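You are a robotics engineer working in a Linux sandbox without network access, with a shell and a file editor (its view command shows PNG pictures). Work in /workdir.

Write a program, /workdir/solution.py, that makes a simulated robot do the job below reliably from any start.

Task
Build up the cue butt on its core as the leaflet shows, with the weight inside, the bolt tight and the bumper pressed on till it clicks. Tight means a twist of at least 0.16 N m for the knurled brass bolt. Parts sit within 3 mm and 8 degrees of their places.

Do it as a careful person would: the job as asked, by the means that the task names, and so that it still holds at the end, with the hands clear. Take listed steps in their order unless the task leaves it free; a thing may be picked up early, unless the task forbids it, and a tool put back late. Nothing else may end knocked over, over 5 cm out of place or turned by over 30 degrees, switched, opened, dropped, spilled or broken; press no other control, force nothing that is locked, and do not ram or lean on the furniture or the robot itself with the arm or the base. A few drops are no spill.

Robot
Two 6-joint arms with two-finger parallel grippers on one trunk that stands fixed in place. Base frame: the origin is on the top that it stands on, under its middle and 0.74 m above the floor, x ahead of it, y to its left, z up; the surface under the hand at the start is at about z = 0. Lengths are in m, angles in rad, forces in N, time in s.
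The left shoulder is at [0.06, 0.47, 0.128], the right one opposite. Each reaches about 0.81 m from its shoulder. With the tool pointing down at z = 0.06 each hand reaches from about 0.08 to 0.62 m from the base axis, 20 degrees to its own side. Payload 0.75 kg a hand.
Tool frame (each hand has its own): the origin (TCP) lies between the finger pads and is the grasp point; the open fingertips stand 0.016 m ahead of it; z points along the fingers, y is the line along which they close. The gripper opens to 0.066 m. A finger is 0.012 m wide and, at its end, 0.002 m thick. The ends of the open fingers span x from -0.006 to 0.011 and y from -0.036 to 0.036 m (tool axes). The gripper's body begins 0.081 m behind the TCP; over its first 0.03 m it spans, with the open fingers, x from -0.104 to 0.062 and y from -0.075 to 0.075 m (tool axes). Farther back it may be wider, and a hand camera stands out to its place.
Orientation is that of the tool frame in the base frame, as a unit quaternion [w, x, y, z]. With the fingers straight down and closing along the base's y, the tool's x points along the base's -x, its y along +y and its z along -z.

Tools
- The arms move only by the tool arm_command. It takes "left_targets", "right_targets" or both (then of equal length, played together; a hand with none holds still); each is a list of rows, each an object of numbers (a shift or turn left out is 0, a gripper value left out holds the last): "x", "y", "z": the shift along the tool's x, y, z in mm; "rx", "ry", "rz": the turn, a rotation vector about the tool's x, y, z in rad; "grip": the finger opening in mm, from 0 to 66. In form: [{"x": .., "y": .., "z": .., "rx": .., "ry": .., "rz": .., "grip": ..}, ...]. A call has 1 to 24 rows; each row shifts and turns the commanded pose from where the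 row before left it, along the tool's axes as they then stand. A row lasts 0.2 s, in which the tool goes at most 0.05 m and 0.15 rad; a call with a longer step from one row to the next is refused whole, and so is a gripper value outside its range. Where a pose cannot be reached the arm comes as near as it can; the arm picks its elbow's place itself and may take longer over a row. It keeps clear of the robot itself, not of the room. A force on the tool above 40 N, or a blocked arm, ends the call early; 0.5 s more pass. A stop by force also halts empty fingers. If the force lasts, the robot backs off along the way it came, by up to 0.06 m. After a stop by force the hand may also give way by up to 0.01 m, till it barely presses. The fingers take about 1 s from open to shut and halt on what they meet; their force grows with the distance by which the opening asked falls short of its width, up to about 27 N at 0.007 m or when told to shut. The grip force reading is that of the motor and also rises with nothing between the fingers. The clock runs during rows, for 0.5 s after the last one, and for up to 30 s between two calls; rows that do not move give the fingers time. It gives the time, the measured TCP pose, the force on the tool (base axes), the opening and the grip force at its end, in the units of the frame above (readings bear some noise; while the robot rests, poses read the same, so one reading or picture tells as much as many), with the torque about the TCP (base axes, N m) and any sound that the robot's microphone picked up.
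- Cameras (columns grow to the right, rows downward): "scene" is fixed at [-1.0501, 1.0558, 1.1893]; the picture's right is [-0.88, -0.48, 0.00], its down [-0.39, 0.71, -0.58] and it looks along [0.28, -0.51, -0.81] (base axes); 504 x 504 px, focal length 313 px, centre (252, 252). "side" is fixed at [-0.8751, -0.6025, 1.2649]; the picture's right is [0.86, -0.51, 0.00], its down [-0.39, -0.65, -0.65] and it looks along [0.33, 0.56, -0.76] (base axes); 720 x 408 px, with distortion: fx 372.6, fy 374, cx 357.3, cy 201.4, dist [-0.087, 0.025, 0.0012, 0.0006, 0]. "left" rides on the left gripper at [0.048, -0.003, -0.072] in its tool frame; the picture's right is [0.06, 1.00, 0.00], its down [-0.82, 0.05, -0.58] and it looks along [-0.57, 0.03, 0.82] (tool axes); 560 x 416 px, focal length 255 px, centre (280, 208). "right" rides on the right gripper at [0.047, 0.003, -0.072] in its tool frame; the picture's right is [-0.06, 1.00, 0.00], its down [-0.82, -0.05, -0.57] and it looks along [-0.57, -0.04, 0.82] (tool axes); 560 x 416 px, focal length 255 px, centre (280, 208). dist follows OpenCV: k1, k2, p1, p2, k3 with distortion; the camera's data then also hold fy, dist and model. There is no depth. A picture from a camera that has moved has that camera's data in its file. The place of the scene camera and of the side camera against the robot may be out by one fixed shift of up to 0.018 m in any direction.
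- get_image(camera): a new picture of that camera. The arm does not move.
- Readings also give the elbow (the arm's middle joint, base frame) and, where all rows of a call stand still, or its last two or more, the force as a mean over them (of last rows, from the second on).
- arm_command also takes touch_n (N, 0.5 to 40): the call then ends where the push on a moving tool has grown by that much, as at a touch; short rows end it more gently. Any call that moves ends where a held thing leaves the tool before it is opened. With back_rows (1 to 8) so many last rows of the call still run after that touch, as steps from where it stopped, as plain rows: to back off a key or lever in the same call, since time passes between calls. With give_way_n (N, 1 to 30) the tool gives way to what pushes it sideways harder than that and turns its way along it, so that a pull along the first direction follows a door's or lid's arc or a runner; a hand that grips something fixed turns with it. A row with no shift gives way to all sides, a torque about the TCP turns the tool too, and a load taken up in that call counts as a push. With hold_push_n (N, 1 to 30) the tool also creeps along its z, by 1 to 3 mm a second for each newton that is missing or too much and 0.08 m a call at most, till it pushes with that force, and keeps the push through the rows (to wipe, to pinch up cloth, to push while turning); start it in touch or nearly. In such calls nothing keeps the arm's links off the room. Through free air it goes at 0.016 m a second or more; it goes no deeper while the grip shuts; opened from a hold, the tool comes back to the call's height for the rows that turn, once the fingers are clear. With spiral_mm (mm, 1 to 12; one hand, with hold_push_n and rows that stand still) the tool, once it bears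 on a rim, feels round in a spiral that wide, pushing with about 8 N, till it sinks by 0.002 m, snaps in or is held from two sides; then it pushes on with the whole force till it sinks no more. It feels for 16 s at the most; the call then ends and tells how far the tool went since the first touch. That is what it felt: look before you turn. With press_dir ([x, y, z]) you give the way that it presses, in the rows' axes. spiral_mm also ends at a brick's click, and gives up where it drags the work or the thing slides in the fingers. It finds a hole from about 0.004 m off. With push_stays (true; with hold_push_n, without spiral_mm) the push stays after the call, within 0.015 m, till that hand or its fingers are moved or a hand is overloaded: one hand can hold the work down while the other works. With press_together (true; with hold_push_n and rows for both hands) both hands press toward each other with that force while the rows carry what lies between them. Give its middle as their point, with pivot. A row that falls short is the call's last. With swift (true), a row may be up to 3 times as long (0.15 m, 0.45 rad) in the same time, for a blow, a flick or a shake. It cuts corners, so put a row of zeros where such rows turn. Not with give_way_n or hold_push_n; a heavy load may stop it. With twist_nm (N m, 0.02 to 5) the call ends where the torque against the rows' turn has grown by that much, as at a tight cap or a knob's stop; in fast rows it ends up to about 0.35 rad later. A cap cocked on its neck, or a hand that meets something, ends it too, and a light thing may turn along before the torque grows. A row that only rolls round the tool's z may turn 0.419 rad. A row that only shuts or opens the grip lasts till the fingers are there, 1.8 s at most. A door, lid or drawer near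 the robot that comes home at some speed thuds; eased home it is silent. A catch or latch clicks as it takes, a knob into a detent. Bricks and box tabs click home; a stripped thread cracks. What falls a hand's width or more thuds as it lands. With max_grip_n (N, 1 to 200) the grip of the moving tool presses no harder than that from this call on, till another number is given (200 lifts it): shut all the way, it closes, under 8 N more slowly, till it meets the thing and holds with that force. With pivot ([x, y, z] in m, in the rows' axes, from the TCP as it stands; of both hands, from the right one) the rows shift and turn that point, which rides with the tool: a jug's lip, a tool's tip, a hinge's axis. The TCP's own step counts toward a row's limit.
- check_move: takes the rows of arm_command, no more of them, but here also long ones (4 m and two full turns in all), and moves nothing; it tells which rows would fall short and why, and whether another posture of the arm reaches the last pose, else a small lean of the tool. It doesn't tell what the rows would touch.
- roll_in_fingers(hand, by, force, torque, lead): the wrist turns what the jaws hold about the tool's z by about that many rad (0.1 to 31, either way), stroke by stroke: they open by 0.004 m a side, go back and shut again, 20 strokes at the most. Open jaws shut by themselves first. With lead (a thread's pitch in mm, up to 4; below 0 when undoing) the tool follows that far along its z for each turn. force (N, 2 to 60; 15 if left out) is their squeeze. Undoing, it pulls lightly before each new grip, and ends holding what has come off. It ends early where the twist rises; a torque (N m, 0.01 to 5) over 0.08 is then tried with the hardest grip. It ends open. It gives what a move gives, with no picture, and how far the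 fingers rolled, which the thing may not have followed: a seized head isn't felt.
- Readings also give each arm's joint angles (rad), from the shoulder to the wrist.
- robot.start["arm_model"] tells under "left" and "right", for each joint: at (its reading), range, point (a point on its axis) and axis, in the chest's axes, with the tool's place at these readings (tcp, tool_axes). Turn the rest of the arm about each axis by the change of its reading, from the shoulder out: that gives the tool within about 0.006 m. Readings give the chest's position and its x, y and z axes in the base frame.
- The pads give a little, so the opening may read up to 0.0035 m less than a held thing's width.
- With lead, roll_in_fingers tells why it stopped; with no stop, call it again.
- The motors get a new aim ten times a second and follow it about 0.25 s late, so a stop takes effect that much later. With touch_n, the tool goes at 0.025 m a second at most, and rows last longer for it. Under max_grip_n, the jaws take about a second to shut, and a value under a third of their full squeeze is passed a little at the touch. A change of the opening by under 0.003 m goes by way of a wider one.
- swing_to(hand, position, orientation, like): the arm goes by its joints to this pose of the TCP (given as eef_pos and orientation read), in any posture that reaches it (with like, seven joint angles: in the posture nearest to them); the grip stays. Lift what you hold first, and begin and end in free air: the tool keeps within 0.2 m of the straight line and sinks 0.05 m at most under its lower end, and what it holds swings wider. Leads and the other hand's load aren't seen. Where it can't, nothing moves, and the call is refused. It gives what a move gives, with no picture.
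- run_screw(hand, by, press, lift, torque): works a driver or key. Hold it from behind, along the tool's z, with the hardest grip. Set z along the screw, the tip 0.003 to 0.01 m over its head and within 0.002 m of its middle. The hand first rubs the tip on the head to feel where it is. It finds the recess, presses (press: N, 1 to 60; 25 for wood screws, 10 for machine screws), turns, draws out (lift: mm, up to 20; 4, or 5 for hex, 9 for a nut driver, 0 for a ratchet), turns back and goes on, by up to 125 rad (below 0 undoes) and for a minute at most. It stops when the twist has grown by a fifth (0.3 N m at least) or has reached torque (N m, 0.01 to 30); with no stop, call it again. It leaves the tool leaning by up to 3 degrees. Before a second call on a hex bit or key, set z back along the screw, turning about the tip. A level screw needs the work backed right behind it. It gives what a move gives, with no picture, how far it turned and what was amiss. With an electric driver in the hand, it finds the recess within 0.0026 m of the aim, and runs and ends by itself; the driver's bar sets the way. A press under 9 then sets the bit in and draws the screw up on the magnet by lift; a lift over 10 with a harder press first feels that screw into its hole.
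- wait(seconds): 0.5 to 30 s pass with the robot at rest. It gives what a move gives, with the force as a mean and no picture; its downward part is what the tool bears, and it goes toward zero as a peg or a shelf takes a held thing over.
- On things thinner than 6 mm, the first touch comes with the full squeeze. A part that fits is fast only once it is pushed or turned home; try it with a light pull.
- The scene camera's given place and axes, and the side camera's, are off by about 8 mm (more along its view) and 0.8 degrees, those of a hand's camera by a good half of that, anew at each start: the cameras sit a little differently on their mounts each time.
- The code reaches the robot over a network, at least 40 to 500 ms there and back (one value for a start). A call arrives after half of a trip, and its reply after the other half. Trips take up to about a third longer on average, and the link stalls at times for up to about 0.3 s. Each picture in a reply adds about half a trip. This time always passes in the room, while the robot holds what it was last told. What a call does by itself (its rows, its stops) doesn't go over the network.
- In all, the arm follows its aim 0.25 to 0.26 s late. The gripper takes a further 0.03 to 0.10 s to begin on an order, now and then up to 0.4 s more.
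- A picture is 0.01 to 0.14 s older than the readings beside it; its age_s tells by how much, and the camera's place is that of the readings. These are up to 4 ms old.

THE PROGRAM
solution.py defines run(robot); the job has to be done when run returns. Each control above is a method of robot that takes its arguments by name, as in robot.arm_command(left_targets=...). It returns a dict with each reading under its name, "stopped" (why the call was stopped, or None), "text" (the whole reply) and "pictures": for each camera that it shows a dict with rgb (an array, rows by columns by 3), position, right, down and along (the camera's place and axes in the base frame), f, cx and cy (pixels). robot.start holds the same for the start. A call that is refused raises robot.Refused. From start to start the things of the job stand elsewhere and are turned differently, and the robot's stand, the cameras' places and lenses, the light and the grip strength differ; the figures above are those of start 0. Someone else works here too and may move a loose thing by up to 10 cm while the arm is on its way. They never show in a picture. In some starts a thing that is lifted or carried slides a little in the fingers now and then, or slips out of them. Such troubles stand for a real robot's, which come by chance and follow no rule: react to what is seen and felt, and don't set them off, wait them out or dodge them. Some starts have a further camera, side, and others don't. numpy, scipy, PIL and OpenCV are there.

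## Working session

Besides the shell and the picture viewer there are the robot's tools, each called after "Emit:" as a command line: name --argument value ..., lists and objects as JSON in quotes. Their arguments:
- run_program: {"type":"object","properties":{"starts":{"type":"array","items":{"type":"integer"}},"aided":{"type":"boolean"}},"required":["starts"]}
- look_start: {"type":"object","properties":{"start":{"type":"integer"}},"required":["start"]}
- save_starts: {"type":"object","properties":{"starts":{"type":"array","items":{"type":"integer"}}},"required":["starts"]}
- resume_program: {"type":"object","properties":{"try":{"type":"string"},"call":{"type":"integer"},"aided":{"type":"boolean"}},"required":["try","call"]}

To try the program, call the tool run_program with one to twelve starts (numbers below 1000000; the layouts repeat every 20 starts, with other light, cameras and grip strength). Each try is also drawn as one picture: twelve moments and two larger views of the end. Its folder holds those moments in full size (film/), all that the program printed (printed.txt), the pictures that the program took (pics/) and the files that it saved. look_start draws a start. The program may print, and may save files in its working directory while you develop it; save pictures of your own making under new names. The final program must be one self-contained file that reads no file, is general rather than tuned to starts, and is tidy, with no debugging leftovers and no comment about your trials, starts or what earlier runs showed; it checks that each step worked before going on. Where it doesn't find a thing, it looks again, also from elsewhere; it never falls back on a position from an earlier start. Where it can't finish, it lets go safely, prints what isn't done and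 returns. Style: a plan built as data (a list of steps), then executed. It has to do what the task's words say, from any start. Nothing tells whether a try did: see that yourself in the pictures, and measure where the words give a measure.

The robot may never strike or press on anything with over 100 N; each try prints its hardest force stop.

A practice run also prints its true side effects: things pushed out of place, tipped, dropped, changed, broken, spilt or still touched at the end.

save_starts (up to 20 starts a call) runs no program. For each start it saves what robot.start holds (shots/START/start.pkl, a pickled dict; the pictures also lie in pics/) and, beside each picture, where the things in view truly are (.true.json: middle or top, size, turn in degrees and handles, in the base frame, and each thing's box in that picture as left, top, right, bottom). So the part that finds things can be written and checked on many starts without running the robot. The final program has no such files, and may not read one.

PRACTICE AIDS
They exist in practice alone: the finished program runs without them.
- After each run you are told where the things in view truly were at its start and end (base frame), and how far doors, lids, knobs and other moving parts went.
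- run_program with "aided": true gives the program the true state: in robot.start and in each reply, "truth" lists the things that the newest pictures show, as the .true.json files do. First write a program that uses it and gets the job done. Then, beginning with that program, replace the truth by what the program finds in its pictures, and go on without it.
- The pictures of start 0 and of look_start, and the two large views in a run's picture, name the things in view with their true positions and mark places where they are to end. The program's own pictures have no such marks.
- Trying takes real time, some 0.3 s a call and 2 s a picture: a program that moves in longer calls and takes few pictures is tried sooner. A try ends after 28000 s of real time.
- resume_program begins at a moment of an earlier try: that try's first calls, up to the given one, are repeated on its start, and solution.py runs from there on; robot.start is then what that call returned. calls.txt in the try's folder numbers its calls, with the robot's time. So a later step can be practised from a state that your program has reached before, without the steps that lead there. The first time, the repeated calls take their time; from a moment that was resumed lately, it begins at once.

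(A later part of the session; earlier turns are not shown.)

```bash
cd /workdir; cat src/20_arm.py src/30_view.py
```

```text
# ----------------------------------------------------------------------------------------- arms

UPPER_ARM, ELBOW_SET, FOREARM, HAND = np.hypot(0.3, 0.06), np.arctan2(0.06, 0.3), 0.3, 0.2
JOINT_RANGE = np.array([[-2.6, -0.56, 0.4, -2.9, 0.3, -2.95], [2.6, 1.15, 3.0, 2.9, 2.13, 2.95]])
JOINT_FRICTION = np.array([3.5, 12.0, 9.0, 3.5, 4.0, 5.0]) * 1e-3  # how far a joint trails its aim
JOINT_SAG = np.array([0.0, 14.0, 9.0, 0.0, 0.0, 0.0]) * 1e-3
EASE_IN = np.array([0.4, 0.7, 0.9, 1.0, 1.0, 1.0])[:, None]  # shares of a move's last step
OPEN = 66 * MM


class Arm:
    """One arm: its kinematics, its calibration and moves that allow for the joints' friction.

    `joints` and `pose` are the true ones, that is the motors' readings with the calibration applied.
    """

    def __init__(self, robot, side):
        self.robot, self.side = robot, side
        self.sign = 1 if side == "left" else -1
        self.shoulder = np.add(robot.start["chest position"], robot.start["arm_model"][side]["point"][1])
        self.offset = np.zeros(6)  # true joint angles less the read ones
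        self.slack = np.eye(4)  # the fingers' frame in that of the wrist
        self.heard = ""
        self.note(robot.start)
        self.given_mount = inverse(self.read_pose) @ camera_frame(robot.start["pictures"][side])
        self.mount = self.given_mount  # the camera in the fingers' frame
        self.wood = None  # the board's log colour, as this camera shows it
        self.aim = self.read_pose
        self.lag = -JOINT_SAG  # aim less reading, friction apart
        self.way = np.zeros(6)  # which way each joint went last
        self.load = self.grasped = None  # the thing in the fingers' frame, as last seen and as first gripped

    def links(self, q):
        """Elbow, wrist and tool frame at these joint angles."""
        q = np.moveaxis(q, -1, 0)
        waist = about(2, q[0])
        elbow = self.shoulder + UPPER_ARM * (waist @ about(1, q[1] + ELBOW_SET))[..., 2]
        forearm = waist @ about(1, q[1] + q[2])
        wrist = elbow + FOREARM * forearm[..., 2]
        axes = forearm @ about(2, q[3]) @ about(1, q[4]) @ about(2, q[5])
        return elbow, wrist, frame(axes, wrist + HAND * axes[..., 2])

    def solve(self, tool):
        """Joint angles for a tool frame, elbow up; NaN where it is out of reach."""
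        wrist = tool[..., :3, 3] - HAND * tool[..., :3, 2] - self.shoulder
        waist, out = np.arctan2(wrist[..., 1], wrist[..., 0]), length(wrist[..., :2])
        cos = (dot(wrist, wrist) - UPPER_ARM**2 - FOREARM**2) / (2 * UPPER_ARM * FOREARM)
        bend = np.arccos(np.where(np.abs(cos) <= 1, cos, np.nan))
        upper = np.arctan2(out, wrist[..., 2]) - np.arctan2(FOREARM * np.sin(bend), UPPER_ARM + FOREARM * cos)
        m = np.swapaxes(about(2, waist) @ about(1, upper + bend), -1, -2) @ tool[..., :3, :3]
        roll, spin = np.arctan2(m[..., 1, 2], m[..., 0, 2]), np.arctan2(m[..., 2, 1], -m[..., 2, 0])
        pitch = np.arccos(np.clip(m[..., 2, 2], -1, 1))
        return np.stack([waist, upper - ELBOW_SET, bend + ELBOW_SET, roll, pitch, spin], axis=-1)

    def pose_at(self, q):
        return self.links(q)[2] @ self.slack

    def joints_for(self, pose):
        return self.solve(pose @ inverse(self.slack))

    def room(self, q):
        """How far the joints are from the ends of their ranges; negative if they are beyond."""
        read = q - self.offset
        return np.nan_to_num(np.minimum(read - JOINT_RANGE[0], JOINT_RANGE[1] - read).min(axis=-1), nan=-1)

    @property
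    def joints(self):
        return self.read_joints + self.offset

    @property
    def pose(self):
        return self.pose_at(self.joints)

    def note(self, reply):
        w, *xyz = reply[f"{self.side}_orientation"]
        self.read_pose = frame(Rotation.from_quat([*xyz, w]).as_matrix(), reply[f"{self.side}_eef_pos"])
        self.read_joints = self.solve(self.read_pose)
        self.width = reply[f"{self.side}_width"]
        self.twist = reply[f"{self.side}_torque"][2]  # about the vertical, in N m
        self.angles = list(reply[f"{self.side}_joint angles"])
        self.heard += str(reply.get("heard", ""))
        self.reply = reply  #dbg

    def holds(self, thing):
        return -5 * MM < self.width - 2 * thing.shape.radius < 2 * MM

    def anchor(self):
        """In free air, give the arm an absolute aim, so that the aim is known exactly again."""
        aim = self.links(self.read_joints - JOINT_SAG)[2]
        *xyz, w = map(float, Rotation.from_matrix(aim[:3, :3]).as_quat())
        target = {"position": aim[:3, 3].tolist(), "orientation": [w, *xyz]}
        self.note(self.robot.swing_to(hand=self.side, like=self.angles, **target))
        self.aim, self.lag, self.way = aim, -JOINT_SAG, np.zeros(6)

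    def send(self, aims, grip=None, **options):
        """Command these tool frames, one a row; a call that is cut short is a setback."""
        for first in range(0, len(aims), 24):
            rows, last = [], self.aim
            for aim in aims[first : first + 24]:
                step = inverse(last) @ aim
                values = [*(step[:3, 3] / MM), *rotation_vector(step[:3, :3])]
                rows.append(dict(zip(("x", "y", "z", "rx", "ry", "rz"), map(float, values))))
                last = aim
            if grip is not None:
                rows[0]["grip"] = float(np.clip(grip / MM, 0, 66))
            reply = self.robot.arm_command(**{f"{self.side}_targets": rows}, **options)
            self.note(reply)
            self.aim = last
            if reply["stopped"] or "as far as the arm can" in reply["text"]:
                self.aim = self.read_pose
                raise Setback(f"the {self.side} arm stopped short ({reply['stopped'] or 'out of reach'})")
            if self.load and not self.holds(self.load):
                raise Setback(f"the {self.load.kind} slipped out of the fingers")

    def grip(self, width):
        self.send([self.aim] * 5, grip=width)

    def close_on(self, thing):
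        self.grip(2 * thing.shape.radius - 8 * MM)
        return self.holds(thing)

    def roll(self, angle, advance=0.0):
        """Turn the hand about its own axis, going along it meanwhile; then rest for a steady reading."""
        count = int(abs(angle) / 0.145) + 1
        aims = [self.aim @ nudge(np.array([0, 0, advance, 0, 0, angle]) * k / count) for k in range(1, count + 1)]
        self.send(aims + aims[-1:] * 2)

    def follow(self, path, learn=0.7, **options):
        """Go through these joint angles, one set a row, each joint aimed ahead by its friction."""
        path = np.vstack([self.joints, path])
        path = np.vstack([path[:-1], path[-2] + EASE_IN * (path[-1] - path[-2])])
        aims = []
        for before, after in zip(path, path[1:]):
            self.way = np.clip(self.way + (after - before) / 0.002, -1, 1)
            aims.append(after - self.offset + self.lag + self.way * JOINT_FRICTION)
        self.send(self.within_row_limits(self.links(np.array(aims))[2]), **options)
        self.lag = self.lag + learn * np.clip(path[-1] - self.joints, -0.02, 0.02)

    def within_row_limits(self, aims):
        out, last = [], self.aim
        for aim in aims:
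            step = inverse(last) @ aim
            six = np.r_[step[:3, 3], rotation_vector(step[:3, :3])]
            count = int(max(length(six[:3]) / 0.048, length(six[3:]) / 0.145)) + 1
            out += [last @ nudge(six * k / count) for k in range(1, count + 1)]
            last = aim
        return out

    def line(self, start, end, step):
        """Joint angles along the straight line between two poses, without the first."""
        turn, shift = rotation_vector(end[:3, :3] @ start[:3, :3].T), end[:3, 3] - start[:3, 3]
        count = int(max(length(shift) / step, length(turn) / 0.1)) + 1
        share = np.arange(count + 1)[:, None] / count
        path = self.joints_for(frame(rotation(share * turn) @ start[:3, :3], start[:3, 3] + share * shift))
        if not np.all(np.abs(np.diff(path, axis=0)) < 1):
            raise Setback(f"the {self.side} arm cannot follow a straight line there")
        return path[1:]

    def slide(self, pose, speed=0.06, **options):
        self.follow(self.line(self.pose, pose, speed * 0.2), **options)

    def settle(self, pose, onward, point=np.zeros(3), within=0.6 * MM, tries=6):
        """Bring a point of the hand exactly onto its line of travel, every joint set going that way.

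        A joint that sticks cannot be nudged; so the hand backs off and comes in again each time.
        """
        goal = self.joints_for(pose)
        step = goal - self.joints_for(shifted(pose, -10 * MM * onward))
        back = np.where(step > 0, 1, -1) * np.maximum(np.abs(step), 3.5 * JOINT_FRICTION)
        for attempt in range(tries):
            self.follow([goal - back, goal - back, goal], learn=0.9 if attempt < 2 else 0.6)
            miss = apply(self.pose, point) - apply(pose, point)
            if length(miss - 0.7 * dot(miss, onward) * onward) < within * (1 + 0.15 * attempt):
                break

    def look(self):
        """A picture from this hand's camera."""
        return View(self, self.robot.get_image(camera=self.side)["pictures"][self.side])


def camera_frame(picture):
    u, _, v = np.linalg.svd(np.column_stack([picture["right"], picture["down"], picture["along"]]))
    return frame(u @ v, picture["position"])


# ------------------------------------------------------------------------------------- pictures

# Edges of one finger that the hand's camera sees, from the tip back; y counts from the pad outward.
FINGER_EDGES = MM * np.array(
    [
        [[7.71, 1.57, 15.92], [12.67, 12.46, -8.8]],  # the outer edge on the camera's side
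        [[6.94, 0.0, 16.08], [-2.09, -0.12, 15.83]],  # the tip
        [[-2.09, -0.12, 15.83], [-11.06, 2.4, -8.8]],  # the inner edge on the far side
    ]
)
TONES = np.array([[1 / 3, 1 / 3, 1 / 3], [1, -1, 0], [0, 1, -1]], np.float32).T


def finger_edges(width):
    """Ends of those edges for both fingers, in the tool's frame."""
    return np.array([(FINGER_EDGES + Y * width / 2) * [1, side, 1] for side in (1, -1)])


def along_edges(ends, count):
    """Points and tangents along straight edges, given by their ends."""
    ends = np.reshape(ends, (-1, 1, 2, 3))
    span = ends[:, :, 1] - ends[:, :, 0]
    points = ends[:, :, 0] + np.linspace(0.1, 0.9, count)[:, None] * span
    return points.reshape(-1, 3), np.broadcast_to(unit(span), points.shape).reshape(-1, 3)


def sample(image, pixels):
    """Values of an image at these (column, row) places."""
    flat = np.reshape(pixels, (-1, 2)).astype(np.float32)
    padded = np.resize(flat, (len(flat) // 1024 + 1, 1024, 2)) if len(flat) else np.zeros((1, 1, 2), np.float32)
    values = cv2.remap(image, padded, None, cv2.INTER_LINEAR, borderMode=cv2.BORDER_REPLICATE)
    return values.reshape(-1, *image.shape[2:])[: len(flat)].reshape(np.shape(pixels)[:-1] + image.shape[2:])


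class View:
    """A picture from a hand's camera, with the hand's place at that moment."""

    def __init__(self, arm, picture):
        self.arm, self.width = arm, arm.width
        self.rgb = cv2.GaussianBlur(picture["rgb"].astype(np.float32), (0, 0), 0.6)
        self.focal = picture["f"]
        self.middle = np.array([picture["cx"], picture["cy"]]) - 0.5
        self.read_joints = arm.solve(camera_frame(picture) @ inverse(arm.given_mount))
        self.refresh(arm.load)

    def refresh(self, load=None):
        """Apply the arm's present calibration, and mark what the fingers and their load leave clear."""
        self.edge_maps = None, None
        self.hand = self.arm.pose_at(self.read_joints + self.arm.offset)
        self.camera = self.hand @ self.arm.mount
        self.eye = self.camera[:3, 3]
        covered = np.zeros(self.rgb.shape[:2], np.uint8)
        for outer, tip, inner in self.project(finger_edges(self.width), self.arm.mount):
            knuckle = outer[0] + 100 * unit(outer[1] - outer[0])
            side = np.array([900 * np.sign(knuckle[0] - outer[0, 0]), 0])
            root = inner[0] + 600 * unit(inner[1] - inner[0])
            corners = [outer[0], tip[0], tip[1], root, root + side, knuckle + side, knuckle]
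            cv2.fillPoly(covered, [np.round(corners).astype(np.int32)], 1)
        if load:
            self.fill(covered, load.moved(self.hand).skin(16), 1)
        covered[[0, -1]] = covered[:, [0, -1]] = 1
        self.clear = 1 - cv2.dilate(covered, np.ones((7, 7))).astype(np.float32)

    def project(self, points, camera=None):
        camera = self.camera if camera is None else camera
        local = (points - camera[:3, 3]) @ camera[:3, :3]
        return self.focal * local[..., :2] / np.maximum(local[..., 2:], 1e-4) + self.middle

    def shows(self, points):
        return sample(self.clear, self.project(points)) > 0.5

    def fill(self, mask, points, value, margin=0):
        """Paint the convex outline of these points into a mask."""
        depth = (points - self.eye) @ self.camera[:3, 2] - 0.02
        near, far = points[depth <= 0], points[depth > 0]
        share = depth[depth <= 0, None] / (depth[depth <= 0, None] - depth[depth > 0])
        points = np.vstack([far, (near[:, None] + share[..., None] * (far - near[:, None])).reshape(-1, 3)])
        if len(far):
            hull = cv2.convexHull(np.round(self.project(points)).astype(np.int32))
            cv2.fillConvexPoly(mask, hull, value)
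            if margin:
                cv2.polylines(mask, [hull], True, value, 2 * margin + 1)

    def tones(self, rgb):
        """Brightness, redness and yellowness of colours, against those of the board's wood."""
        return (np.log(rgb + 5) - self.arm.wood) @ TONES

    def normals(self, points, tangents, camera=None):
        along = unit(self.project(points + 1e-4 * tangents, camera) - self.project(points, camera))
        return along[..., ::-1] * [1, -1]

    def find_edges(self, points, tangents, reach, camera=None):
        """For each point of an outline: the picture's nearest good edge, its normal and its contrast."""
        pixels, normals = self.project(points, camera), self.normals(points, tangents, camera)
        steps = np.arange(-reach - 1, reach + 1.01, 0.5)
        lines = pixels[:, None] + steps[:, None] * normals[:, None]
        sideways = (normals[:, ::-1] * [1, -1])[:, None]
        strip = sample(self.rgb, np.array([lines - sideways, lines, lines + sideways])).mean(axis=0)
        slope = length(strip[:, 2:] - strip[:, :-2])
        before, here, after = slope[:, :-2], slope[:, 1:-1], slope[:, 2:]
        merit = np.sqrt(here) * ((here >= before) & (here > after)) * np.exp(-0.5 * (steps[2:-2] / reach) ** 2)
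        best = np.arange(len(points)), merit.argmax(axis=1)
        bend = np.minimum(before[best] - 2 * here[best] + after[best], -1e-6)
        offsets = steps[2:-2][best[1]] + np.clip(0.25 * (before[best] - after[best]) / bend, -0.25, 0.25)
        return pixels + offsets[:, None] * normals, normals, here[best] * (merit[best] > 0)

    def edges(self, blur):
        """For each of eight directions, how plain an edge that faces it is near each pixel."""
        if self.edge_maps[0] != blur:
            soft = cv2.GaussianBlur(self.rgb, (0, 0), 0.4 * blur)
            gx, gy = (cv2.Sobel(soft, cv2.CV_32F, k, 1 - k, scale=max(1, 0.6 * blur) / 8) for k in (1, 0))
            xx, xy, yy = dot(gx, gx), dot(gx, gy), dot(gy, gy)
            maps = []
            for c, s, _ in np.float32(heading(np.arange(8) * np.pi / 8)):
                facing = np.maximum(c * c * xx + 2 * c * s * xy + s * s * yy, 0)
                plain = np.tanh(np.maximum(np.sqrt(facing) - 2.5, 0) / 8) * (facing / (xx + yy + 1e-6)) ** 2
                plain = cv2.dilate(plain, np.ones((3, 3)), iterations=round(0.6 * blur))
                maps.append(np.where(self.clear, cv2.GaussianBlur(plain, (0, 0), 0.6 * blur), 0.3))
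            self.edge_maps = blur, np.float16(maps)
        return self.edge_maps[1]


def trust(contrast):
    """How much an edge of this contrast counts, from 0 to 1."""
    return np.clip((contrast - 4) / 10, 0, 1)
```

```bash
cd /workdir; cat src/40_calibrate.py src/60_fit.py
```

```text
# ---------------------------------------------------------------------------------- calibration

BOARD_HALF = np.array([0.095, 0.27])
BOARD_TOP, PEDESTAL_TOP = 9 * MM, 17 * MM
DARK, BLUISH, REDDISH = np.array([[-0.33, -0.33, -0.33], [-1, 0, 1], [1.5, -1.5, 0]])  # of log colours
MARKS = {"black ring": DARK, "checked ring": DARK, "red ring": REDDISH, "blue ring": BLUISH}
# The rings as they are laid out on the board, with x and y from its middle.
BOARD_RINGS = [
    Thing(kind, Place(np.array([x, y, PEDESTAL_TOP])))
    for kind, x, y in [
        ("black ring", -0.050, 0.115),
        ("black ring", -0.050, -0.115),
        ("black ring", 0.015, 0.115),
        ("black ring", 0.015, -0.115),
        ("checked ring", -0.050, 0.178),
        ("checked ring", -0.050, -0.178),
        ("red ring", 0.015, 0.178),
        ("blue ring", -0.030, 0.241),
    ]
]
RING_MIDDLES = np.array([ring.middle for ring in BOARD_RINGS])


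def level_frame(x, y, yaw):
    return frame(about(2, yaw), np.stack([x, y, np.zeros(np.shape(x))], axis=-1))


def calibrate_mount(view):
    """Find where the camera sits against the fingers, from their outline in a picture; True if that fits."""
    arm = view.arm
    points, tangents = along_edges(finger_edges(view.width), 12)
    dark = cv2.GaussianBlur(np.clip((75 - view.rgb.max(axis=2)) / 30, 0, 1), (0, 0), 1)
    rim = cv2.GaussianBlur(np.hypot(*np.gradient(dark)), (0, 0), 1.5)
    shifts = MM * np.mgrid[-12:13, -12:13, -14:15:2].reshape(3, -1).T
    score = sample(rim, view.project(points - shifts[:, None], arm.given_mount)).sum(axis=1)
    values = np.r_[shifts[score.argmax()], np.zeros(3)]
    spread = np.repeat([0.02, 0.01], 3)

    def mount(values):
        return shifted(frame(rotation(values[3:]) @ arm.given_mount[:3, :3], arm.given_mount[:3, 3]), values[:3])

    for reach in (5, 3, 2, 1.5):
        found, normals, contrast = view.find_edges(points, tangents, reach, mount(values))

        def misses(v):
            return np.r_[dot(view.project(points, mount(v)) - found, normals) * trust(contrast), v / spread]

        result = least_squares(misses, values, loss="soft_l1", f_scale=0.3, x_scale=MM)
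        values = result.x
    arm.mount = mount(values)
    note('mount', np.mean((np.abs(result.fun[:-6]) < 0.6) * trust(contrast)), values[:3] / MM)  #dbg
    return np.mean((np.abs(result.fun[:-6]) < 0.6) * trust(contrast)) > 0.5


def spot_rings(view):
    """Match the board's pattern of rings to a picture: ring numbers, their pixels, the board's place."""
    cell, corner, shape = 2.5 * MM, np.array([-0.15, -0.55]), (300, 440)
    ground = np.dstack([*(np.indices(shape) * cell + corner[:, None, None]), np.full(shape, RING_MIDDLES[0, 2])])
    colours = np.log(sample(view.rgb, view.project(ground)) + 10)
    usable = cv2.erode(np.float32(view.shows(ground) & (length(ground - view.eye) < 0.62)), np.ones((17, 17)))
    radius = cell * np.hypot(*np.mgrid[-10:11, -10:11])
    band, rest = np.abs(radius - 12.5 * MM) < 3 * MM, np.abs(radius - 22 * MM) < 3 * MM
    band, rest = (cv2.filter2D(colours, -1, kernel / kernel.sum()) for kernel in (band, rest))
    stands_out = (band - rest) * (usable * (rest @ BLUISH < -0.24) * (rest @ REDDISH < 0.3))[..., None]
    likeness = [np.float32(stands_out @ MARKS[ring.kind]) for ring in BOARD_RINGS]
    boards = np.mgrid[0.05:0.45:0.005, -0.25:0.25:0.005, -0.3:0.31:0.05].reshape(3, -1)
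    cells = (apply(level_frame(*boards), RING_MIDDLES)[..., :2] - corner) / cell
    lenient = [cv2.blur(cv2.dilate(np.clip(like, 0, 0.45), np.ones((5, 5))), (5, 5)) for like in likeness]
    best = sum(sample(like, cells[:, k, ::-1]) for k, like in enumerate(lenient)).argmax()
    numbers, pixels = [], []
    for k, like in enumerate(likeness):
        near = like * (length(np.moveaxis(np.indices(shape), 0, -1) - cells[best, k]) < 7)
        if near.max() > 0.2:
            numbers.append(k)
            pixels.append(view.project(ground[np.unravel_index(near.argmax(), shape)]))
    return numbers, np.array(pixels), boards[:, best]


def board_outline(eye):
    """Points and tangents of the board's and its rings' outlines, in the board's frame."""
    corners = np.c_[BOARD_HALF * [[-1, -1], [1, -1], [1, 1], [-1, 1]], np.full(4, BOARD_TOP)]
    points, tangents = along_edges(np.stack([corners, np.roll(corners, 1, axis=0)], axis=1), 30)
    sharp = dot(np.cross(Z, tangents), eye - points) < 0  # the side under the edge does not show
    parts = [(points, tangents * sharp[:, None])]
    outward = heading(np.arange(20) * np.pi / 10)
    for ring in BOARD_RINGS:
        points = ring.place.foot + RING_RADIUS * outward
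        points[:, 2] += ring.shape.height * (dot(outward, eye - points) < 0)
        parts.append((points, np.cross(Z, outward)))
    return map(np.vstack, zip(*parts))


def calibrate(arms, views):
    """Find the arms' joint offsets and the board's frame from pictures of the board."""
    spotted = [(view, *spot_rings(view)) for view in views]
    board = max(spotted, key=lambda entry: len(entry[1]))[3]
    spotted = [entry for entry in spotted if len(entry[1]) >= 3 and length((entry[3] - board) * [1, 1, 0.2]) < 0.085]
    if any(sum(entry[0].arm is arm for entry in spotted) < 2 for arm in arms):
        raise Setback("the board was not seen well enough")
    values = np.r_[board, np.zeros(12 * len(arms))]
    spread = np.tile(np.r_[np.array([2, 1.5, 1.5, 4, 2, 3]) * DEG, [1.5 * MM] * 3, [0.5 * DEG] * 3], len(arms))

    def cameras(values):
        """Each picture's camera in the board's frame."""
        for arm, own in zip(arms, values[3:].reshape(-1, 12)):
            arm.offset, arm.slack = own[:6], nudge(own[6:])
        to_board = inverse(level_frame(*values[:3]))
        return {view: to_board @ view.arm.pose_at(view.read_joints + view.arm.offset) @ view.arm.mount for view in views}

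    def adjust(values, misses, scale):
        def total(v):
            return np.concatenate([*misses(cameras(v)), v[3:] / spread * scale / 2])

        def soften(squares):
            """Cauchy's loss for the pictures, plain squares for the prior."""
            plain = np.arange(len(squares)) >= len(squares) - len(spread)
            fall = np.where(plain, 1, 1 / (1 + squares))
            return np.array([np.where(plain, squares, np.log1p(squares)), fall, 0 * fall])

        return least_squares(total, values, loss=soften, f_scale=scale, x_scale=0.01, max_nfev=12).x

    def ring_misses(at):
        return [(view.project(RING_MIDDLES[k], at[view]) - pixels).ravel() for view, k, pixels, _ in spotted]

    for scale in (12, 5, 2):
        values = adjust(values, ring_misses, scale)
    for reach in (5, 3, 2.5):
        edges = []
        for view, camera in cameras(values).items():
            points, tangents = board_outline(camera[:3, 3])
            found, normals, contrast = view.find_edges(points, tangents, reach, camera)
            weights = trust(contrast) * sample(view.clear, view.project(points, camera))
            edges.append((view, points, found, normals * weights[:, None] * 0.4))
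        values = adjust(values, lambda at: [dot(v.project(p, at[v]) - f, n) for v, p, f, n in edges], reach / 8)
    fitted = np.concatenate([length(miss.reshape(-1, 2)) for miss in ring_misses(cameras(values))])
    for view in views:
        view.refresh()
    if np.median(fitted) > 6:
        raise Setback("the pictures of the board do not agree")
    board = level_frame(*values[:3])
    calibrate_colours(arms, views, board)
    return board


def calibrate_colours(arms, views, board):
    wood = apply(board, np.c_[np.mgrid[-8:9, -26:27].reshape(2, -1).T / 100, np.full(17 * 53, BOARD_TOP)])
    for arm in arms:
        colours = [sample(view.rgb, view.project(wood[view.shows(wood)])) for view in views if view.arm is arm]
        arm.wood = np.log(np.median(np.vstack(colours), axis=0) + 5)


# ------------------------------------------------------------------------------ measuring things


def outline(thing, view, blockers=(), framed=True):
    """Points and tangents of those of a thing's edges that a view shows, or would if it were not framed."""
    place, shape = thing.place, thing.shape
    scale = view.focal / length(thing.middle - view.eye)
    points, tangents = [], []
    for radius, height in [*shape.drums[:, :2], *shape.drums[:, ::2], *shape.rims]:
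        spokes = thing.spokes(int(np.clip(1.6 * radius * scale, 8, 48)))
        points.append(place.point(height) + radius * spokes)
        tangents.append(np.cross(place.axis, spokes))
    aside = np.cross(place.axis, view.eye - place.foot)
    for radius, bottom, top in shape.drums[shape.drums[:, 0] < length(aside)]:
        near = radius / length(aside)
        count = int(np.clip((top - bottom) * length(aside) * scale**2 / view.focal / 4, 1, 24))
        heights = bottom + (top - bottom) * (np.arange(count)[:, None] + 0.5) / count
        for side in (1, -1):
            spoke = near * unit(np.cross(aside, place.axis)) + side * np.sqrt(1 - near**2) * unit(aside)
            points.append(place.point(heights) + radius * spoke)
            tangents.append(np.tile(place.axis, (count, 1)))
    points, tangents = np.vstack(points), np.vstack(tangents)
    shown = ~thing.hides(points, view.eye, 0.2 * MM) & ((points - place.foot) @ place.axis > shape.lowest)
    if shape.hollow and dot(view.eye - place.foot, place.axis) < 0:
        (radius, depth), spokes = shape.hollow, thing.spokes(48)
        floor = place.point(depth) + radius * spokes
        mouth = floor + (view.eye - floor) * depth / dot(floor - view.eye, place.axis)[:, None]
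        points, tangents = np.vstack([points, floor]), np.vstack([tangents, np.cross(place.axis, spokes)])
        shown = np.r_[shown, length(mouth - place.foot) < radius - 1 * MM]
    if framed:
        shown &= visible(points, view, blockers, -1 * MM)
    return points[shown], tangents[shown]


def visible(points, view, blockers, shrink=0.0):
    shown = view.shows(points)
    for blocker in blockers:
        if blocker.may_hide(points, view.eye):
            shown &= ~blocker.hides(points, view.eye, shrink)
    return shown


def leeway(shifts, turns, axes=np.eye(3)):
    """How firmly a fit is tied to its first guess, from how far that may be off along and about some axes."""
    spread = np.r_[np.broadcast_to(shifts, 3) * MM, np.broadcast_to(turns, 3) * DEG]
    both = np.kron(np.eye(2), axes)
    return both / spread**2 @ both.T


GIRTH_DOUBT = 0.15 * MM
STANDING, TUMBLED = leeway((10, 10, 1), 0.4), leeway((10, 10, 3), 12)


def fit(thing, views, stiffness, blockers=(), reaches=(6, 4, 3, 2, 1.5, 1.5)):
    """Move a thing till its outline lies on the pictures' edges.

    Light and blur make a thing look a little stouter or slimmer, so that is found along with its place.
    """
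    stiffness = block_diag(stiffness, GIRTH_DOUBT**-2)
    moved = np.zeros(7)
    for reach in reaches:
        matrix, pull = stiffness, -stiffness @ moved
        for view in views:
            points, tangents = outline(thing, view, blockers)
            outward = unit(np.cross(thing.place.axis, np.cross(points - thing.middle, thing.place.axis)))
            points = points + moved[6] * outward
            found, normals, contrast = view.find_edges(points, tangents, reach)
            pixels = view.project(points + 1e-5 * np.array([0 * X, X, Y, Z])[:, None])
            slope = dot(pixels[1:] - pixels[0], normals).T / 1e-5
            slope = np.c_[slope, np.cross(points - thing.middle, slope), dot(slope, outward)]
            miss = dot(found - pixels[0], normals)
            weights = trust(contrast) / (1 + (3 * miss / reach) ** 2) * min(1, 60 / (len(points) + 1)) / 0.5**2
            if reach < 4:  # an edge belongs to the line of the outline that is nearest to it
                apart = found[:, None] - pixels[0]
                nearest = np.where(length(apart) < 3.5, np.abs(dot(apart, normals)), np.inf).min(axis=1, initial=np.inf)
                weights = weights * (np.abs(miss) < nearest + 0.6)
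            matrix, pull = matrix + slope.T * weights @ slope, pull + slope.T * weights @ miss
        step = np.linalg.solve(matrix, pull)
        moved += step
        thing = thing.shifted(step[:3]).pointed(rotation(step[3:6]) @ thing.place.axis)
    return thing


def level_grid(within, step):
    steps = step * np.arange(-round(within / step), round(within / step) + 1)
    return np.array([(x, y, 0) for x in steps for y in steps])


def edge_scores(thing, views, shifts, step):
    """Roughly how well a thing's outline meets the pictures' edges after each shift; these lie a step apart."""
    score = 0
    for view in views:
        edges = view.edges(max(1, round(0.6 * step * view.focal / length(thing.middle - view.eye))))
        points, tangents = outline(thing, view, framed=False)
        normals = view.normals(points, tangents)
        facing = np.round(np.arctan2(normals[:, 1], normals[:, 0]) * 8 / np.pi).astype(int) % 8
        pixels = np.clip(np.round(view.project(points + shifts[:, None])).astype(int), 0, np.subtract(edges.shape[:0:-1], 1))
        score = score + (edges[facing, pixels[..., 1], pixels[..., 0]] - 0.3).sum(axis=1) / np.sqrt(len(points) + 1)
    return score


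def locate(thing, views, within, stiffness, blockers=()):
    """Seek a thing on its level within some distance of where it is thought to be, then fit it."""
    step = max(within / 12, 0.7 * MM)
    shifts = level_grid(within, step)
    best = shifts[edge_scores(thing, views, shifts, step).argmax()]
    return fit(thing.shifted(best), views, stiffness, blockers, (4, 3, 2, 1.5, 1.5))


def agreement(thing, view, blockers=()):
    """The share of a thing's outline that lies on an edge of the picture, and the number of its points."""
    points, tangents = outline(thing, view, blockers)
    found, _, contrast = view.find_edges(points, tangents, 2)
    on_edge = np.exp(-0.5 * (length(found - view.project(points)) / 0.8) ** 2) * trust(contrast)
    return on_edge.sum() / (len(points) + 4), len(points)


def coat(thing, view, blockers=()):
    """Points well inside the faces of a thing that a view shows."""
    spokes, points = thing.spokes(20), []
    for radius, bottom, top in thing.shape.drums:
        facing = spokes[dot(spokes, unit(view.eye - thing.middle)) > 0.35]
        points += [thing.place.point(bottom + share * (top - bottom)) + radius * facing for share in (0.25, 0.5, 0.75)]
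        points += [thing.place.point(height) + 0.82 * radius * spokes for height in (bottom, top)]
    points = np.vstack(points)
    return points[visible(points, view, [thing], 0.2 * MM) & visible(points, view, blockers)]


def measure_load(view, blockers=()):
    """Measure how the load lies in the fingers: as it was gripped, unless it has plainly slid or swivelled."""
    arm, axes = view.arm, view.hand[:3, :3]
    view.refresh()
    grasped = arm.grasped.moved(view.hand)
    held = fit(grasped, [view], leeway((1, 0.4, 0.7), (1, 2.5, 1), axes), blockers)
    shifts = MM * np.mgrid[-8:9, 0:1, -8:13].reshape(3, -1).T @ axes.T
    guesses = []
    for swivel in DEG * np.arange(-32, 33, 8):
        guess = grasped.pointed(rotation(swivel * axes[:, 1]) @ grasped.place.axis)
        scores = edge_scores(guess, [view], shifts, 1 * MM) * (1 - 10 * length(shifts) - 0.2 * abs(swivel))
        guesses.append((scores.max(), guess.shifted(shifts[scores.argmax()])))
    guess = max(guesses, key=lambda entry: entry[0])[1]
    slid = fit(guess, [view], leeway((1.5, 0.6, 1.5), (2, 5, 2), axes), blockers, (4, 3, 2, 1.5, 1.5))
    own = lambda t: (t.moved(inverse(view.hand)).middle - arm.grasped.middle) / MM  #dbg
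    note("load", arm.grasped.middle / MM, own(held), held.moved(inverse(view.hand)).place.axis[:2] / DEG, agreement(held, view, blockers), "slid", own(slid), slid.moved(inverse(view.hand)).place.axis[:2] / DEG, agreement(slid, view, blockers), arm.width / MM, truly(held))  #dbg
    if agreement(slid, view, blockers)[0] > max(0.4, agreement(held, view, blockers)[0] + 0.1):
        note("SLID")  #dbg
        held, arm.grasped = slid, slid.moved(inverse(view.hand))
    arm.load = held.moved(inverse(view.hand))
    view.refresh(arm.load)
    return held
```

```bash
cd /workdir; cat src/70_scene.py src/80_search.py
```

```text
# ---------------------------------------------------------------------------- room and clearance

LEAFLET_HALF_DEPTH, LEAFLET_HALF_WIDTH, LEAFLET_HEIGHT = 0.0965, 0.21, 0.265
LEAFLET_FACE = unit(np.array([LEAFLET_HEIGHT, LEAFLET_HALF_DEPTH]))
MAST_POLE = np.array([[0.0, 0.0, 0.09], [-0.17, 0.0, 0.59]])
MAST_FOOT = turned((51, 0, 58), (42, 58, 120))
ARM_BASE = turned((120, 0, 12), (72, 12, 85), (50, 85, 170))
PEDESTAL = turned((12.5, 0, 8), (7.5, 8, 11))
# What stands fast on the board: the rings' pedestals and two sockets.
BOARD_STANDS = [(x, y, PEDESTAL) for x, y, _ in RING_MIDDLES]
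BOARD_STANDS += [(-0.05, -0.24, turned((10, 0, 12), rims=[(6, 12)])), (0.07, -0.13, turned((10, 0, 12), rims=[(5, 12)]))]
PARKED, CRUISE = np.array([0.28, 0.47, 0.315]), 0.21
# The hand's body as boxes in the tool's frame, each from its lowest to its highest corner.
HAND_BOXES = MM * np.array(
    [
        [[-36, -75, -115], [36, 75, -75]],
        [[-35, -35, -220], [35, 35, -115]],
        [[-106, -25, -135], [-36, 25, -81]],
        [[36, -25, -105], [64, 25, -68]],
    ]
)
# A finger's section: z, least and greatest x, thickness.
FINGER = MM * np.array([[-75, -33, 28, 40], [-9, -11.5, 13, 12.5], [16, -3, 8, 2]])


def box_points(low, high, spacing):
    counts = np.ceil((high - low) / spacing).astype(int)
    cells = np.indices(counts + 1).reshape(3, -1).T
    return low + (high - low) * cells[np.any((cells == 0) | (cells == counts), axis=1)] / counts


BODY_POINTS = np.vstack([box_points(low, high, 25 * MM) for low, high in HAND_BOXES])


def finger_points(width):
    points = []
    for z in MM * np.array([16, 10, 3, -5, -15, -28, -42, -58]):
        low, high, thickness = (np.interp(z, FINGER[:, 0], FINGER[:, k]) for k in (1, 2, 3))
        xs = np.linspace(low, high, 3)
        points += [(x, side * (width / 2 + y), z) for x in xs for y in (0, thickness) for side in (1, -1)]
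    return np.array(points)


class Scene:
    """What is known of the bench, and how far a hand is from all that."""

    def __init__(self, arms):
        self.arms = arms
        self.board = self.leaflet = None  # their frames
        self.things, self.fixtures = [], []

    def furnish(self, board, leaflet):
        self.board, self.leaflet = board, leaflet
        self.fixtures = [Thing("mast", Place(np.zeros(3)), MAST_FOOT)]
        self.fixtures += [Thing("base", Place(arm.shoulder * [1, 1, 0]), ARM_BASE) for arm in self.arms]
        self.fixtures += [Thing("stand", Place(apply(board, np.array([x, y, BOARD_TOP]))), s) for x, y, s in BOARD_STANDS]

    def find(self, kind):
        return [thing for thing in self.things if thing.kind == kind]

    def others(self, thing):
        return [other for other in self.things if other is not thing]

    @property
    def holder(self):
        return self.find("holder")[0]

    def board_distance(self, points):
        return outside(np.abs((points - self.board[:3, 3]) @ self.board[:3, :2]) - BOARD_HALF)

    def ground(self, points):
        """The height of the table, the board or a ring's pedestal under these points."""
        on_pedestal = length((points[..., None, :] - apply(self.board, RING_MIDDLES))[..., :2]).min(axis=-1) < 13 * MM
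        return np.where(on_pedestal, PEDESTAL_TOP, BOARD_TOP * (self.board_distance(points) < 0))

    def leaflet_distance(self, points):
        x, y, z = np.moveaxis(np.abs((points - self.leaflet[:3, 3]) @ self.leaflet[:3, :3]), -1, 0)
        face = (x - LEAFLET_HALF_DEPTH) * LEAFLET_FACE[0] + z * LEAFLET_FACE[1]
        return outside(np.stack([np.maximum(face, z - LEAFLET_HEIGHT), y - LEAFLET_HALF_WIDTH], axis=-1))

    def distance(self, points, skip=(), ground=True):
        """How far each point is from the nearest obstacle; good up to some centimetres."""
        nearest = distance_to_segment(points, *MAST_POLE) - 24 * MM
        if self.leaflet is None:
            return np.minimum(nearest, points[..., 2] - LEAFLET_HEIGHT)
        beyond = np.stack([points[..., 2] - BOARD_TOP, self.board_distance(points)], axis=-1)
        floor = np.minimum(points[..., 2], outside(beyond))
        nearest = np.minimum(nearest, np.minimum(self.leaflet_distance(points) - 2 * MM, np.where(ground, floor, np.inf)))
        for thing in self.things + self.fixtures:
            reach = np.hypot(thing.shape.radius, thing.shape.height / 2) + 0.04
            near = np.all(np.abs(points - thing.middle) < reach, axis=-1)
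            if thing not in skip and near.any():
                nearest[near] = np.minimum(nearest[near], thing.distance(points[near]))
        return nearest

    def clearance(self, arm, q, width=None, load=None, skip=(), low=False):
        """The least room about the arm at each of these joint angles.

        The hand's body needs more room than the fingers do, and counts as that much nearer.  In low
        work the fingers may come right down to the ground.
        """
        elbow, wrist, tool = arm.links(q)
        pose = tool @ arm.slack
        fingers = finger_points(arm.width if width is None else width)
        if load is not None:
            fingers = np.vstack([fingers, load.skin()])
        forearm = elbow[:, None] + np.linspace(0, 1.1, 9)[:, None] * (wrist - elbow)[:, None]
        points = np.concatenate([apply(pose, np.vstack([fingers, BODY_POINTS])), forearm], axis=1)
        girth = np.repeat([0, 4 * MM, 42 * MM], [len(fingers), len(BODY_POINTS), 9])
        nearest = (self.distance(points, skip, (girth > 0) | (not low)) - girth).min(axis=1)
        for holder in self.find("holder"):
            core = apply(inverse(pose), holder.place.point(holder.shape.height - 15 * MM * np.arange(5)[:, None]))
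            palm = outside(np.maximum(HAND_BOXES[:, 0] - core[..., None, :], core[..., None, :] - HAND_BOXES[:, 1]))
            nearest = np.minimum(nearest, palm.min(axis=(1, 2)) - 8 * MM)
        return nearest

    def route(self, arm, goal):
        """Joint angles, one set a row, along a free way to the goal."""
        start = arm.joints
        end_room = self.clearance(arm, np.array([start, goal]), load=arm.load)

        def leg(a, b):
            count = int(max(np.abs(b - a).max() / 0.13, length((b - a)[:3]) / 0.085)) + 1
            return a + (b - a) * np.arange(1, count + 1)[:, None] / count

        def free(a, b):
            q = a + (b - a) * np.linspace(0, 1, 2 * len(leg(a, b)) + 2)[:, None]
            gone = length(arm.pose_at(q)[:, None, :3, 3] - arm.pose_at(np.array([start, goal]))[:, :3, 3])
            needed = np.minimum((end_room - 2 * MM + 0.15 * gone).min(axis=1), 25 * MM)
            return np.all(self.clearance(arm, q, load=arm.load) >= needed)

        def raised(q, height):
            """Higher up, and drawn in toward the shoulder as far as that takes."""
            pose = arm.pose_at(q)
            inward = (arm.shoulder - pose[:3, 3]) * [1, 1, 0]
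            options = arm.joints_for(shifted(pose, height * Z + np.linspace(0, 0.5, 11)[:, None] * inward))
            return next((option for option in options if arm.room(option) > 0), q)

        def effort(way):
            """Its length; a long way should also pass high over the bench, where things may have been moved."""
            points = arm.pose_at(np.array(way))[:, :3, 3]
            cruise = min(0.04 + length((points[-1] - points[0])[:2]), CRUISE)
            return length(np.diff(way, axis=0)[:, :5]).sum() + 20 * np.maximum(cruise - points[1:-1, 2], 0).sum()

        heights = (0.04, 0.09, 0.15, 0.22, 0.28)
        firsts = [q for q in [start] + [raised(start, h) for h in heights] if free(start, q)]
        lasts = [q for q in [goal] + [raised(goal, h) for h in heights] if free(q, goal)]
        ways = [[start, a, b, goal] for a in firsts for b in lasts]
        high = [np.r_[q[0], -0.15, 1.35, 0, 1.8, q[5]] for q in (start, goal)]
        ways += [[start, a, *via, b, goal] for a in firsts for b in lasts for via in (high[:1], high[1:], high)]
        for way in sorted(ways, key=effort):
            if all(free(a, b) for a, b in zip(way[1:-2], way[2:-1])):
                return np.vstack([leg(a, b) for a, b in zip(way, way[1:]) if a is not b])
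        raise Setback(f"no free way for the {arm.side} arm")

    def travel(self, arm, pose, **options):
        """Bring a hand to a pose, with the other one out of the way."""
        for other in self.arms:
            if other is not arm:
                self.park(other)
        arm.follow(self.route(arm, arm.joints_for(pose)), **options)

    def park(self, arm):
        pose = frame(downward(0), PARKED * [1, arm.sign, 1])
        if length((arm.pose - pose)[:3, 3]) > 0.03:
            arm.follow(self.route(arm, arm.joints_for(pose)))


# ------------------------------------------------------------------------------- finding things

CELL = 3 * MM
BENCH = np.stack(np.mgrid[-0.15:0.66:CELL, -0.51:0.51:CELL, 0:1], axis=-1)[:, :, 0]  # the table, as a grid
PAPER, GREEN = np.array([-0.08, -0.18]), np.array([-0.33, -0.03])  # redness and yellowness
# Brightness, redness, yellowness and mottling of each kind of thing, and how widely they vary.
LOOKS = {
    "black ring": ((-0.8, -0.05, -0.13, 0.05), (0.35, 0.05, 0.08, 0.08)),
    "checked ring": ((-0.35, -0.02, -0.04, 0.5), (0.3, 0.05, 0.09, 0.25)),
    "red ring": ((-0.35, 0.6, -0.12, 0.03), (0.3, 0.22, 0.08, 0.08)),
    "blue ring": ((-0.2, -0.38, -0.53, 0.03), (0.25, 0.12, 0.1, 0.08)),
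    "sleeve": ((-0.42, 0.33, 0.25, 0.03), (0.33, 0.1, 0.15, 0.08)),
    "cap": ((0.2, -0.07, -0.17, 0.02), (0.22, 0.03, 0.04, 0.08)),
    "weight": ((-0.25, 0.02, -0.04, 0.06), (0.3, 0.06, 0.08, 0.1)),
    "bolt": ((-0.25, 0.03, 0.16, 0.05), (0.35, 0.06, 0.13, 0.1)),
    "bumper": ((-1.2, -0.02, -0.1, 0.03), (0.3, 0.06, 0.08, 0.08)),
}


def attitudes():
    """Directions that a loose thing's axis may have, upright first."""
    axes = []
    for tilt in np.linspace(0, np.pi, 9):
        count = max(1, round(24 * np.sin(tilt)))
        axes += list(np.cos(tilt) * Z + np.sin(tilt) * heading(2 * np.pi * np.arange(count) / count))
    return axes


def likeness(view, chroma, tolerance):
    return np.exp(-0.5 * (length(view.tones(view.rgb)[..., 1:] - chroma) / tolerance) ** 2).astype(np.float32)


def find_leaflet(views):
    """The leaflet's frame: the one that has paper just inside its front face and none just outside."""
    papers = [cv2.GaussianBlur((2 * likeness(view, PAPER, 0.06) - 1) * view.clear, (0, 0), 2) for view in views]
    best, span = np.array([0.52, 0.0, 0.0]), np.array([0.2, 0.3, 0.5])
    for band in (0.03, 0.012, 0.005):
        rises, sides = np.linspace(0.1, 0.9, 6), np.linspace(-0.19, 0.19, 12)
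        inside = [(band / 0.28, y) for y in sides] + [(k, s * (LEAFLET_HALF_WIDTH - band)) for k in rises for s in (1, -1)]
        outside = [(k, s * (LEAFLET_HALF_WIDTH + band)) for k in rises for s in (1, -1)]
        points = [(LEAFLET_HALF_DEPTH * (k - 1), y, LEAFLET_HEIGHT * k) for k, y in inside + outside]
        points += [(-LEAFLET_HALF_DEPTH - band, y, 0) for y in sides]
        tried = best + span * np.mgrid[-1:1:17j, -1:1:17j, -1:1:13j].reshape(3, -1).T
        points = apply(level_frame(*tried.T), np.array(points))
        paper = sum(sample(paper, view.project(points)) for paper, view in zip(papers, views))
        score = paper[:, : len(inside)].sum(axis=1) - paper[:, len(inside) :].sum(axis=1)
        best, span = tried[score.argmax()], span * 0.22
    if np.maximum(paper[score.argmax(), : len(inside)], 0).sum() < 8:
        raise Setback("the leaflet was not seen")
    return level_frame(*best)


def bare_ground(scene, view, things):
    """For each pixel: 1 if it should show the table, 2 the board, 0 something else that is known."""
    ground = np.ones(view.clear.shape, np.uint8)
    corners = np.array([[-1, -1, 0], [1, -1, 0], [1, 1, 0], [-1, 1, 0]])
    bottom = corners * [*BOARD_HALF, 0]
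    view.fill(ground, apply(scene.board, np.vstack([bottom, bottom + BOARD_TOP * Z])), 0, 2)
    view.fill(ground, apply(scene.board, corners * [*(BOARD_HALF - 3 * MM), 0] + BOARD_TOP * Z), 2)
    ridge = np.array([[0, s * LEAFLET_HALF_WIDTH, LEAFLET_HEIGHT] for s in (1, -1)])
    view.fill(ground, apply(scene.leaflet, np.vstack([corners * [LEAFLET_HALF_DEPTH, LEAFLET_HALF_WIDTH, 0], ridge])), 0, 3)
    view.fill(ground, np.vstack([end + 0.027 * corners for end in MAST_POLE]), 0)
    for thing in [*things, *scene.fixtures]:
        for radius, *heights in thing.shape.drums:
            view.fill(ground, np.vstack([thing.place.point(h) + radius * thing.spokes(16) for h in heights]), 0, 2)
    return ground * (view.clear > 0)


def oddness(view, ground):
    """How unlike the wood round it each pixel of the ground is, and whether there is such wood."""
    tones = view.tones(cv2.GaussianBlur(view.rgb, (0, 0), 0.7)).astype(np.float32) * np.float32([0.25, 1, 1])
    odd, wooden = np.zeros(ground.shape, np.float32), np.zeros(ground.shape, np.float32)
    for label, chroma in ((1, [0.13, 0.09]), (2, [0, 0])):
        region = np.float32(ground == label)
        weights = region * (length(tones[..., 1:] - chroma) < 0.13)
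        for _ in range(2):
            total = cv2.blur(weights, (45, 45))
            unlike = length(tones - cv2.blur(tones * weights[..., None], (45, 45)) / (total[..., None] + 1e-6))
            weights = np.float32(region * (unlike < 0.07))
        odd += region * np.minimum(unlike, 0.25)
        wooden += region * (total > 0.3 * cv2.blur(region, (45, 45)))
    return odd, wooden


def from_above(views, maps, weights, height):
    """A weighted mean, over the views, of maps of their pixels, on the bench's grid at some height."""
    total = count = 0
    for view, values, weight in zip(views, maps, weights):
        pixels = view.project(BENCH + height * Z)
        weight = sample(weight, pixels) * np.minimum(0.3 / length(BENCH - view.eye), 1.3) ** 4
        total, count = total + weight * sample(values, pixels), count + weight
    return np.float32(total / (count + 0.1))


def find_holder(scene, views, shape=None):
    """Find the holder by its green foot, then measure it."""
    usable = [np.float32(bare_ground(scene, view, []) > 0) for view in views]
    green = from_above(views, [likeness(view, GREEN, 0.1) for view in views], usable, 0.02)
    green = cv2.GaussianBlur(green, (0, 0), 0.03 / CELL)
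    if green.max() > 0.15:
        spot = BENCH[np.unravel_index(green.argmax(), green.shape)]
        views = best_views(views, spot, [], 5)
        _, holder = max(match(scene, Thing("holder", Place(spot), shape), [Z], views), key=lambda found: found[0])
        holder = fit(holder, views, STANDING)
        if max(agreement(holder, view)[0] for view in views) > 0.4:
            return holder
    raise Setback("the holder was not seen")


def without_streaks(strength):
    """A map less whatever runs on in a line for longer than any part does: edges and long shadows."""
    widened, streaks = cv2.dilate(strength, np.ones((3, 3))), 0
    for end in np.round(14 * heading(np.arange(20) * np.pi / 20)[:, :2]).astype(int):
        line = cv2.line(np.zeros((29, 29), np.uint8), (14 - end).tolist(), (14 + end).tolist(), 1)
        streaks = np.maximum(streaks, cv2.morphologyEx(widened, cv2.MORPH_OPEN, line))
    return strength - streaks


def odd_spots(scene, views):
    """Places where something unknown seems to be, plainest first."""
    maps, usable = zip(*(oddness(view, bare_ground(scene, view, scene.things)) for view in views))
    maps = [np.log(cv2.GaussianBlur(odd, (0, 0), 1) / 0.05 + 0.3) for odd in maps]
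    heights = np.array([7, 18, 29, 40]) * MM
    layers = [from_above(views, maps, usable, height) for height in heights]
    layers = np.array([without_streaks(cv2.GaussianBlur(layer, (0, 0), 0.8)) for layer in layers])
    strength, spots = layers.max(axis=0), []
    while strength.max() > 0.15 and len(spots) < 40:
        cell = np.unravel_index(strength.argmax(), strength.shape)
        spots.append(BENCH[cell] + Z * heights[layers[:, cell[0], cell[1]].argmax()])
        strength[length(BENCH - BENCH[cell]) < 0.024] = 0
    return spots


def best_views(views, point, blockers, count=3):
    """The nearest few views that show a point and what is close about it."""
    about_it = point + 0.014 * np.array([X, -X, Y, -Y, Z, 0 * Z])
    shown = [(visible(about_it, view, blockers).mean(), view) for view in views]
    shown.sort(key=lambda entry: length(point - entry[1].eye) / (entry[0] + 0.01) ** 2)
    return [view for share, view in shown[:count] if share > 0.45]


def match(scene, thing, axes, views, within=0.024):
    """For each direction of its axis: the best place for a thing near where it is, and a rough score."""
    middles = thing.middle * [1, 1, 0] + level_grid(within, within / 10)
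    levels, at_edge = scene.ground(middles), np.abs(scene.board_distance(middles)) < 0.02
    for axis in axes:
        model = thing.pointed(axis)
        propped = at_edge & (0.1 < abs(axis[2]) < 0.99)
        shifts = middles - thing.middle * [1, 1, 0] + Z * (levels * ~propped - model.skin(16)[:, 2].min())[:, None]
        scores = edge_scores(model, views, shifts, within / 10)
        yield scores.max(), model.shifted(shifts[scores.argmax()])


def colour_misfit(thing, view, blockers=()):
    """How many times its usual spread a thing's colour is off, in this view."""
    tones = view.tones(sample(view.rgb, view.project(coat(thing, view, blockers))))
    if len(tones) < 6:
        return 1.5
    usual, spread = LOOKS[thing.kind]
    return length((np.r_[np.median(tones, axis=0), np.median(np.abs(np.diff(tones[:, 0])))] - usual) / spread)


def merit(thing, views, blockers=()):
    """How sure it is that the thing is there: from 0.25 up it is likely, 0.6 is as good as it gets."""
    shares, counts = np.array([agreement(thing, view, blockers) for view in views]).T
    misfits = np.array([colour_misfit(thing, view, blockers) for view in views])
    return np.average(shares - 0.1 * np.clip(misfits - 1.5, 0, 6), weights=counts + 1e-6)


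def identify(scene, spot, kinds, views, within=0.024):
    """The thing of one of these kinds that best explains what the views show near a spot, and its merit."""
    best, blockers = (-np.inf, -np.inf, None), scene.things
    for kind in kinds:
        thing = Thing(kind, Place(spot - Z * SHAPES[kind].height / 2))
        axes = [axis for axis in attitudes() if axis[2] > -0.01 or kind in ("bolt", "bumper")]
        upright, *others = match(scene, thing, axes, views, within)
        for _, guess in [upright, *sorted(others, key=lambda found: -found[0])[:5]]:
            level = abs(guess.place.axis[2]) > 0.99
            guess = fit(guess, views, STANDING if level else TUMBLED, blockers)
            worth = merit(guess, views, blockers)
            size = sum(agreement(guess, view, blockers)[1] for view in views)
            best = max(best, ((worth - 0.15 + 0.05 * level) * np.sqrt(size), worth, guess), key=lambda entry: entry[0])
    return best[2], best[1]
```

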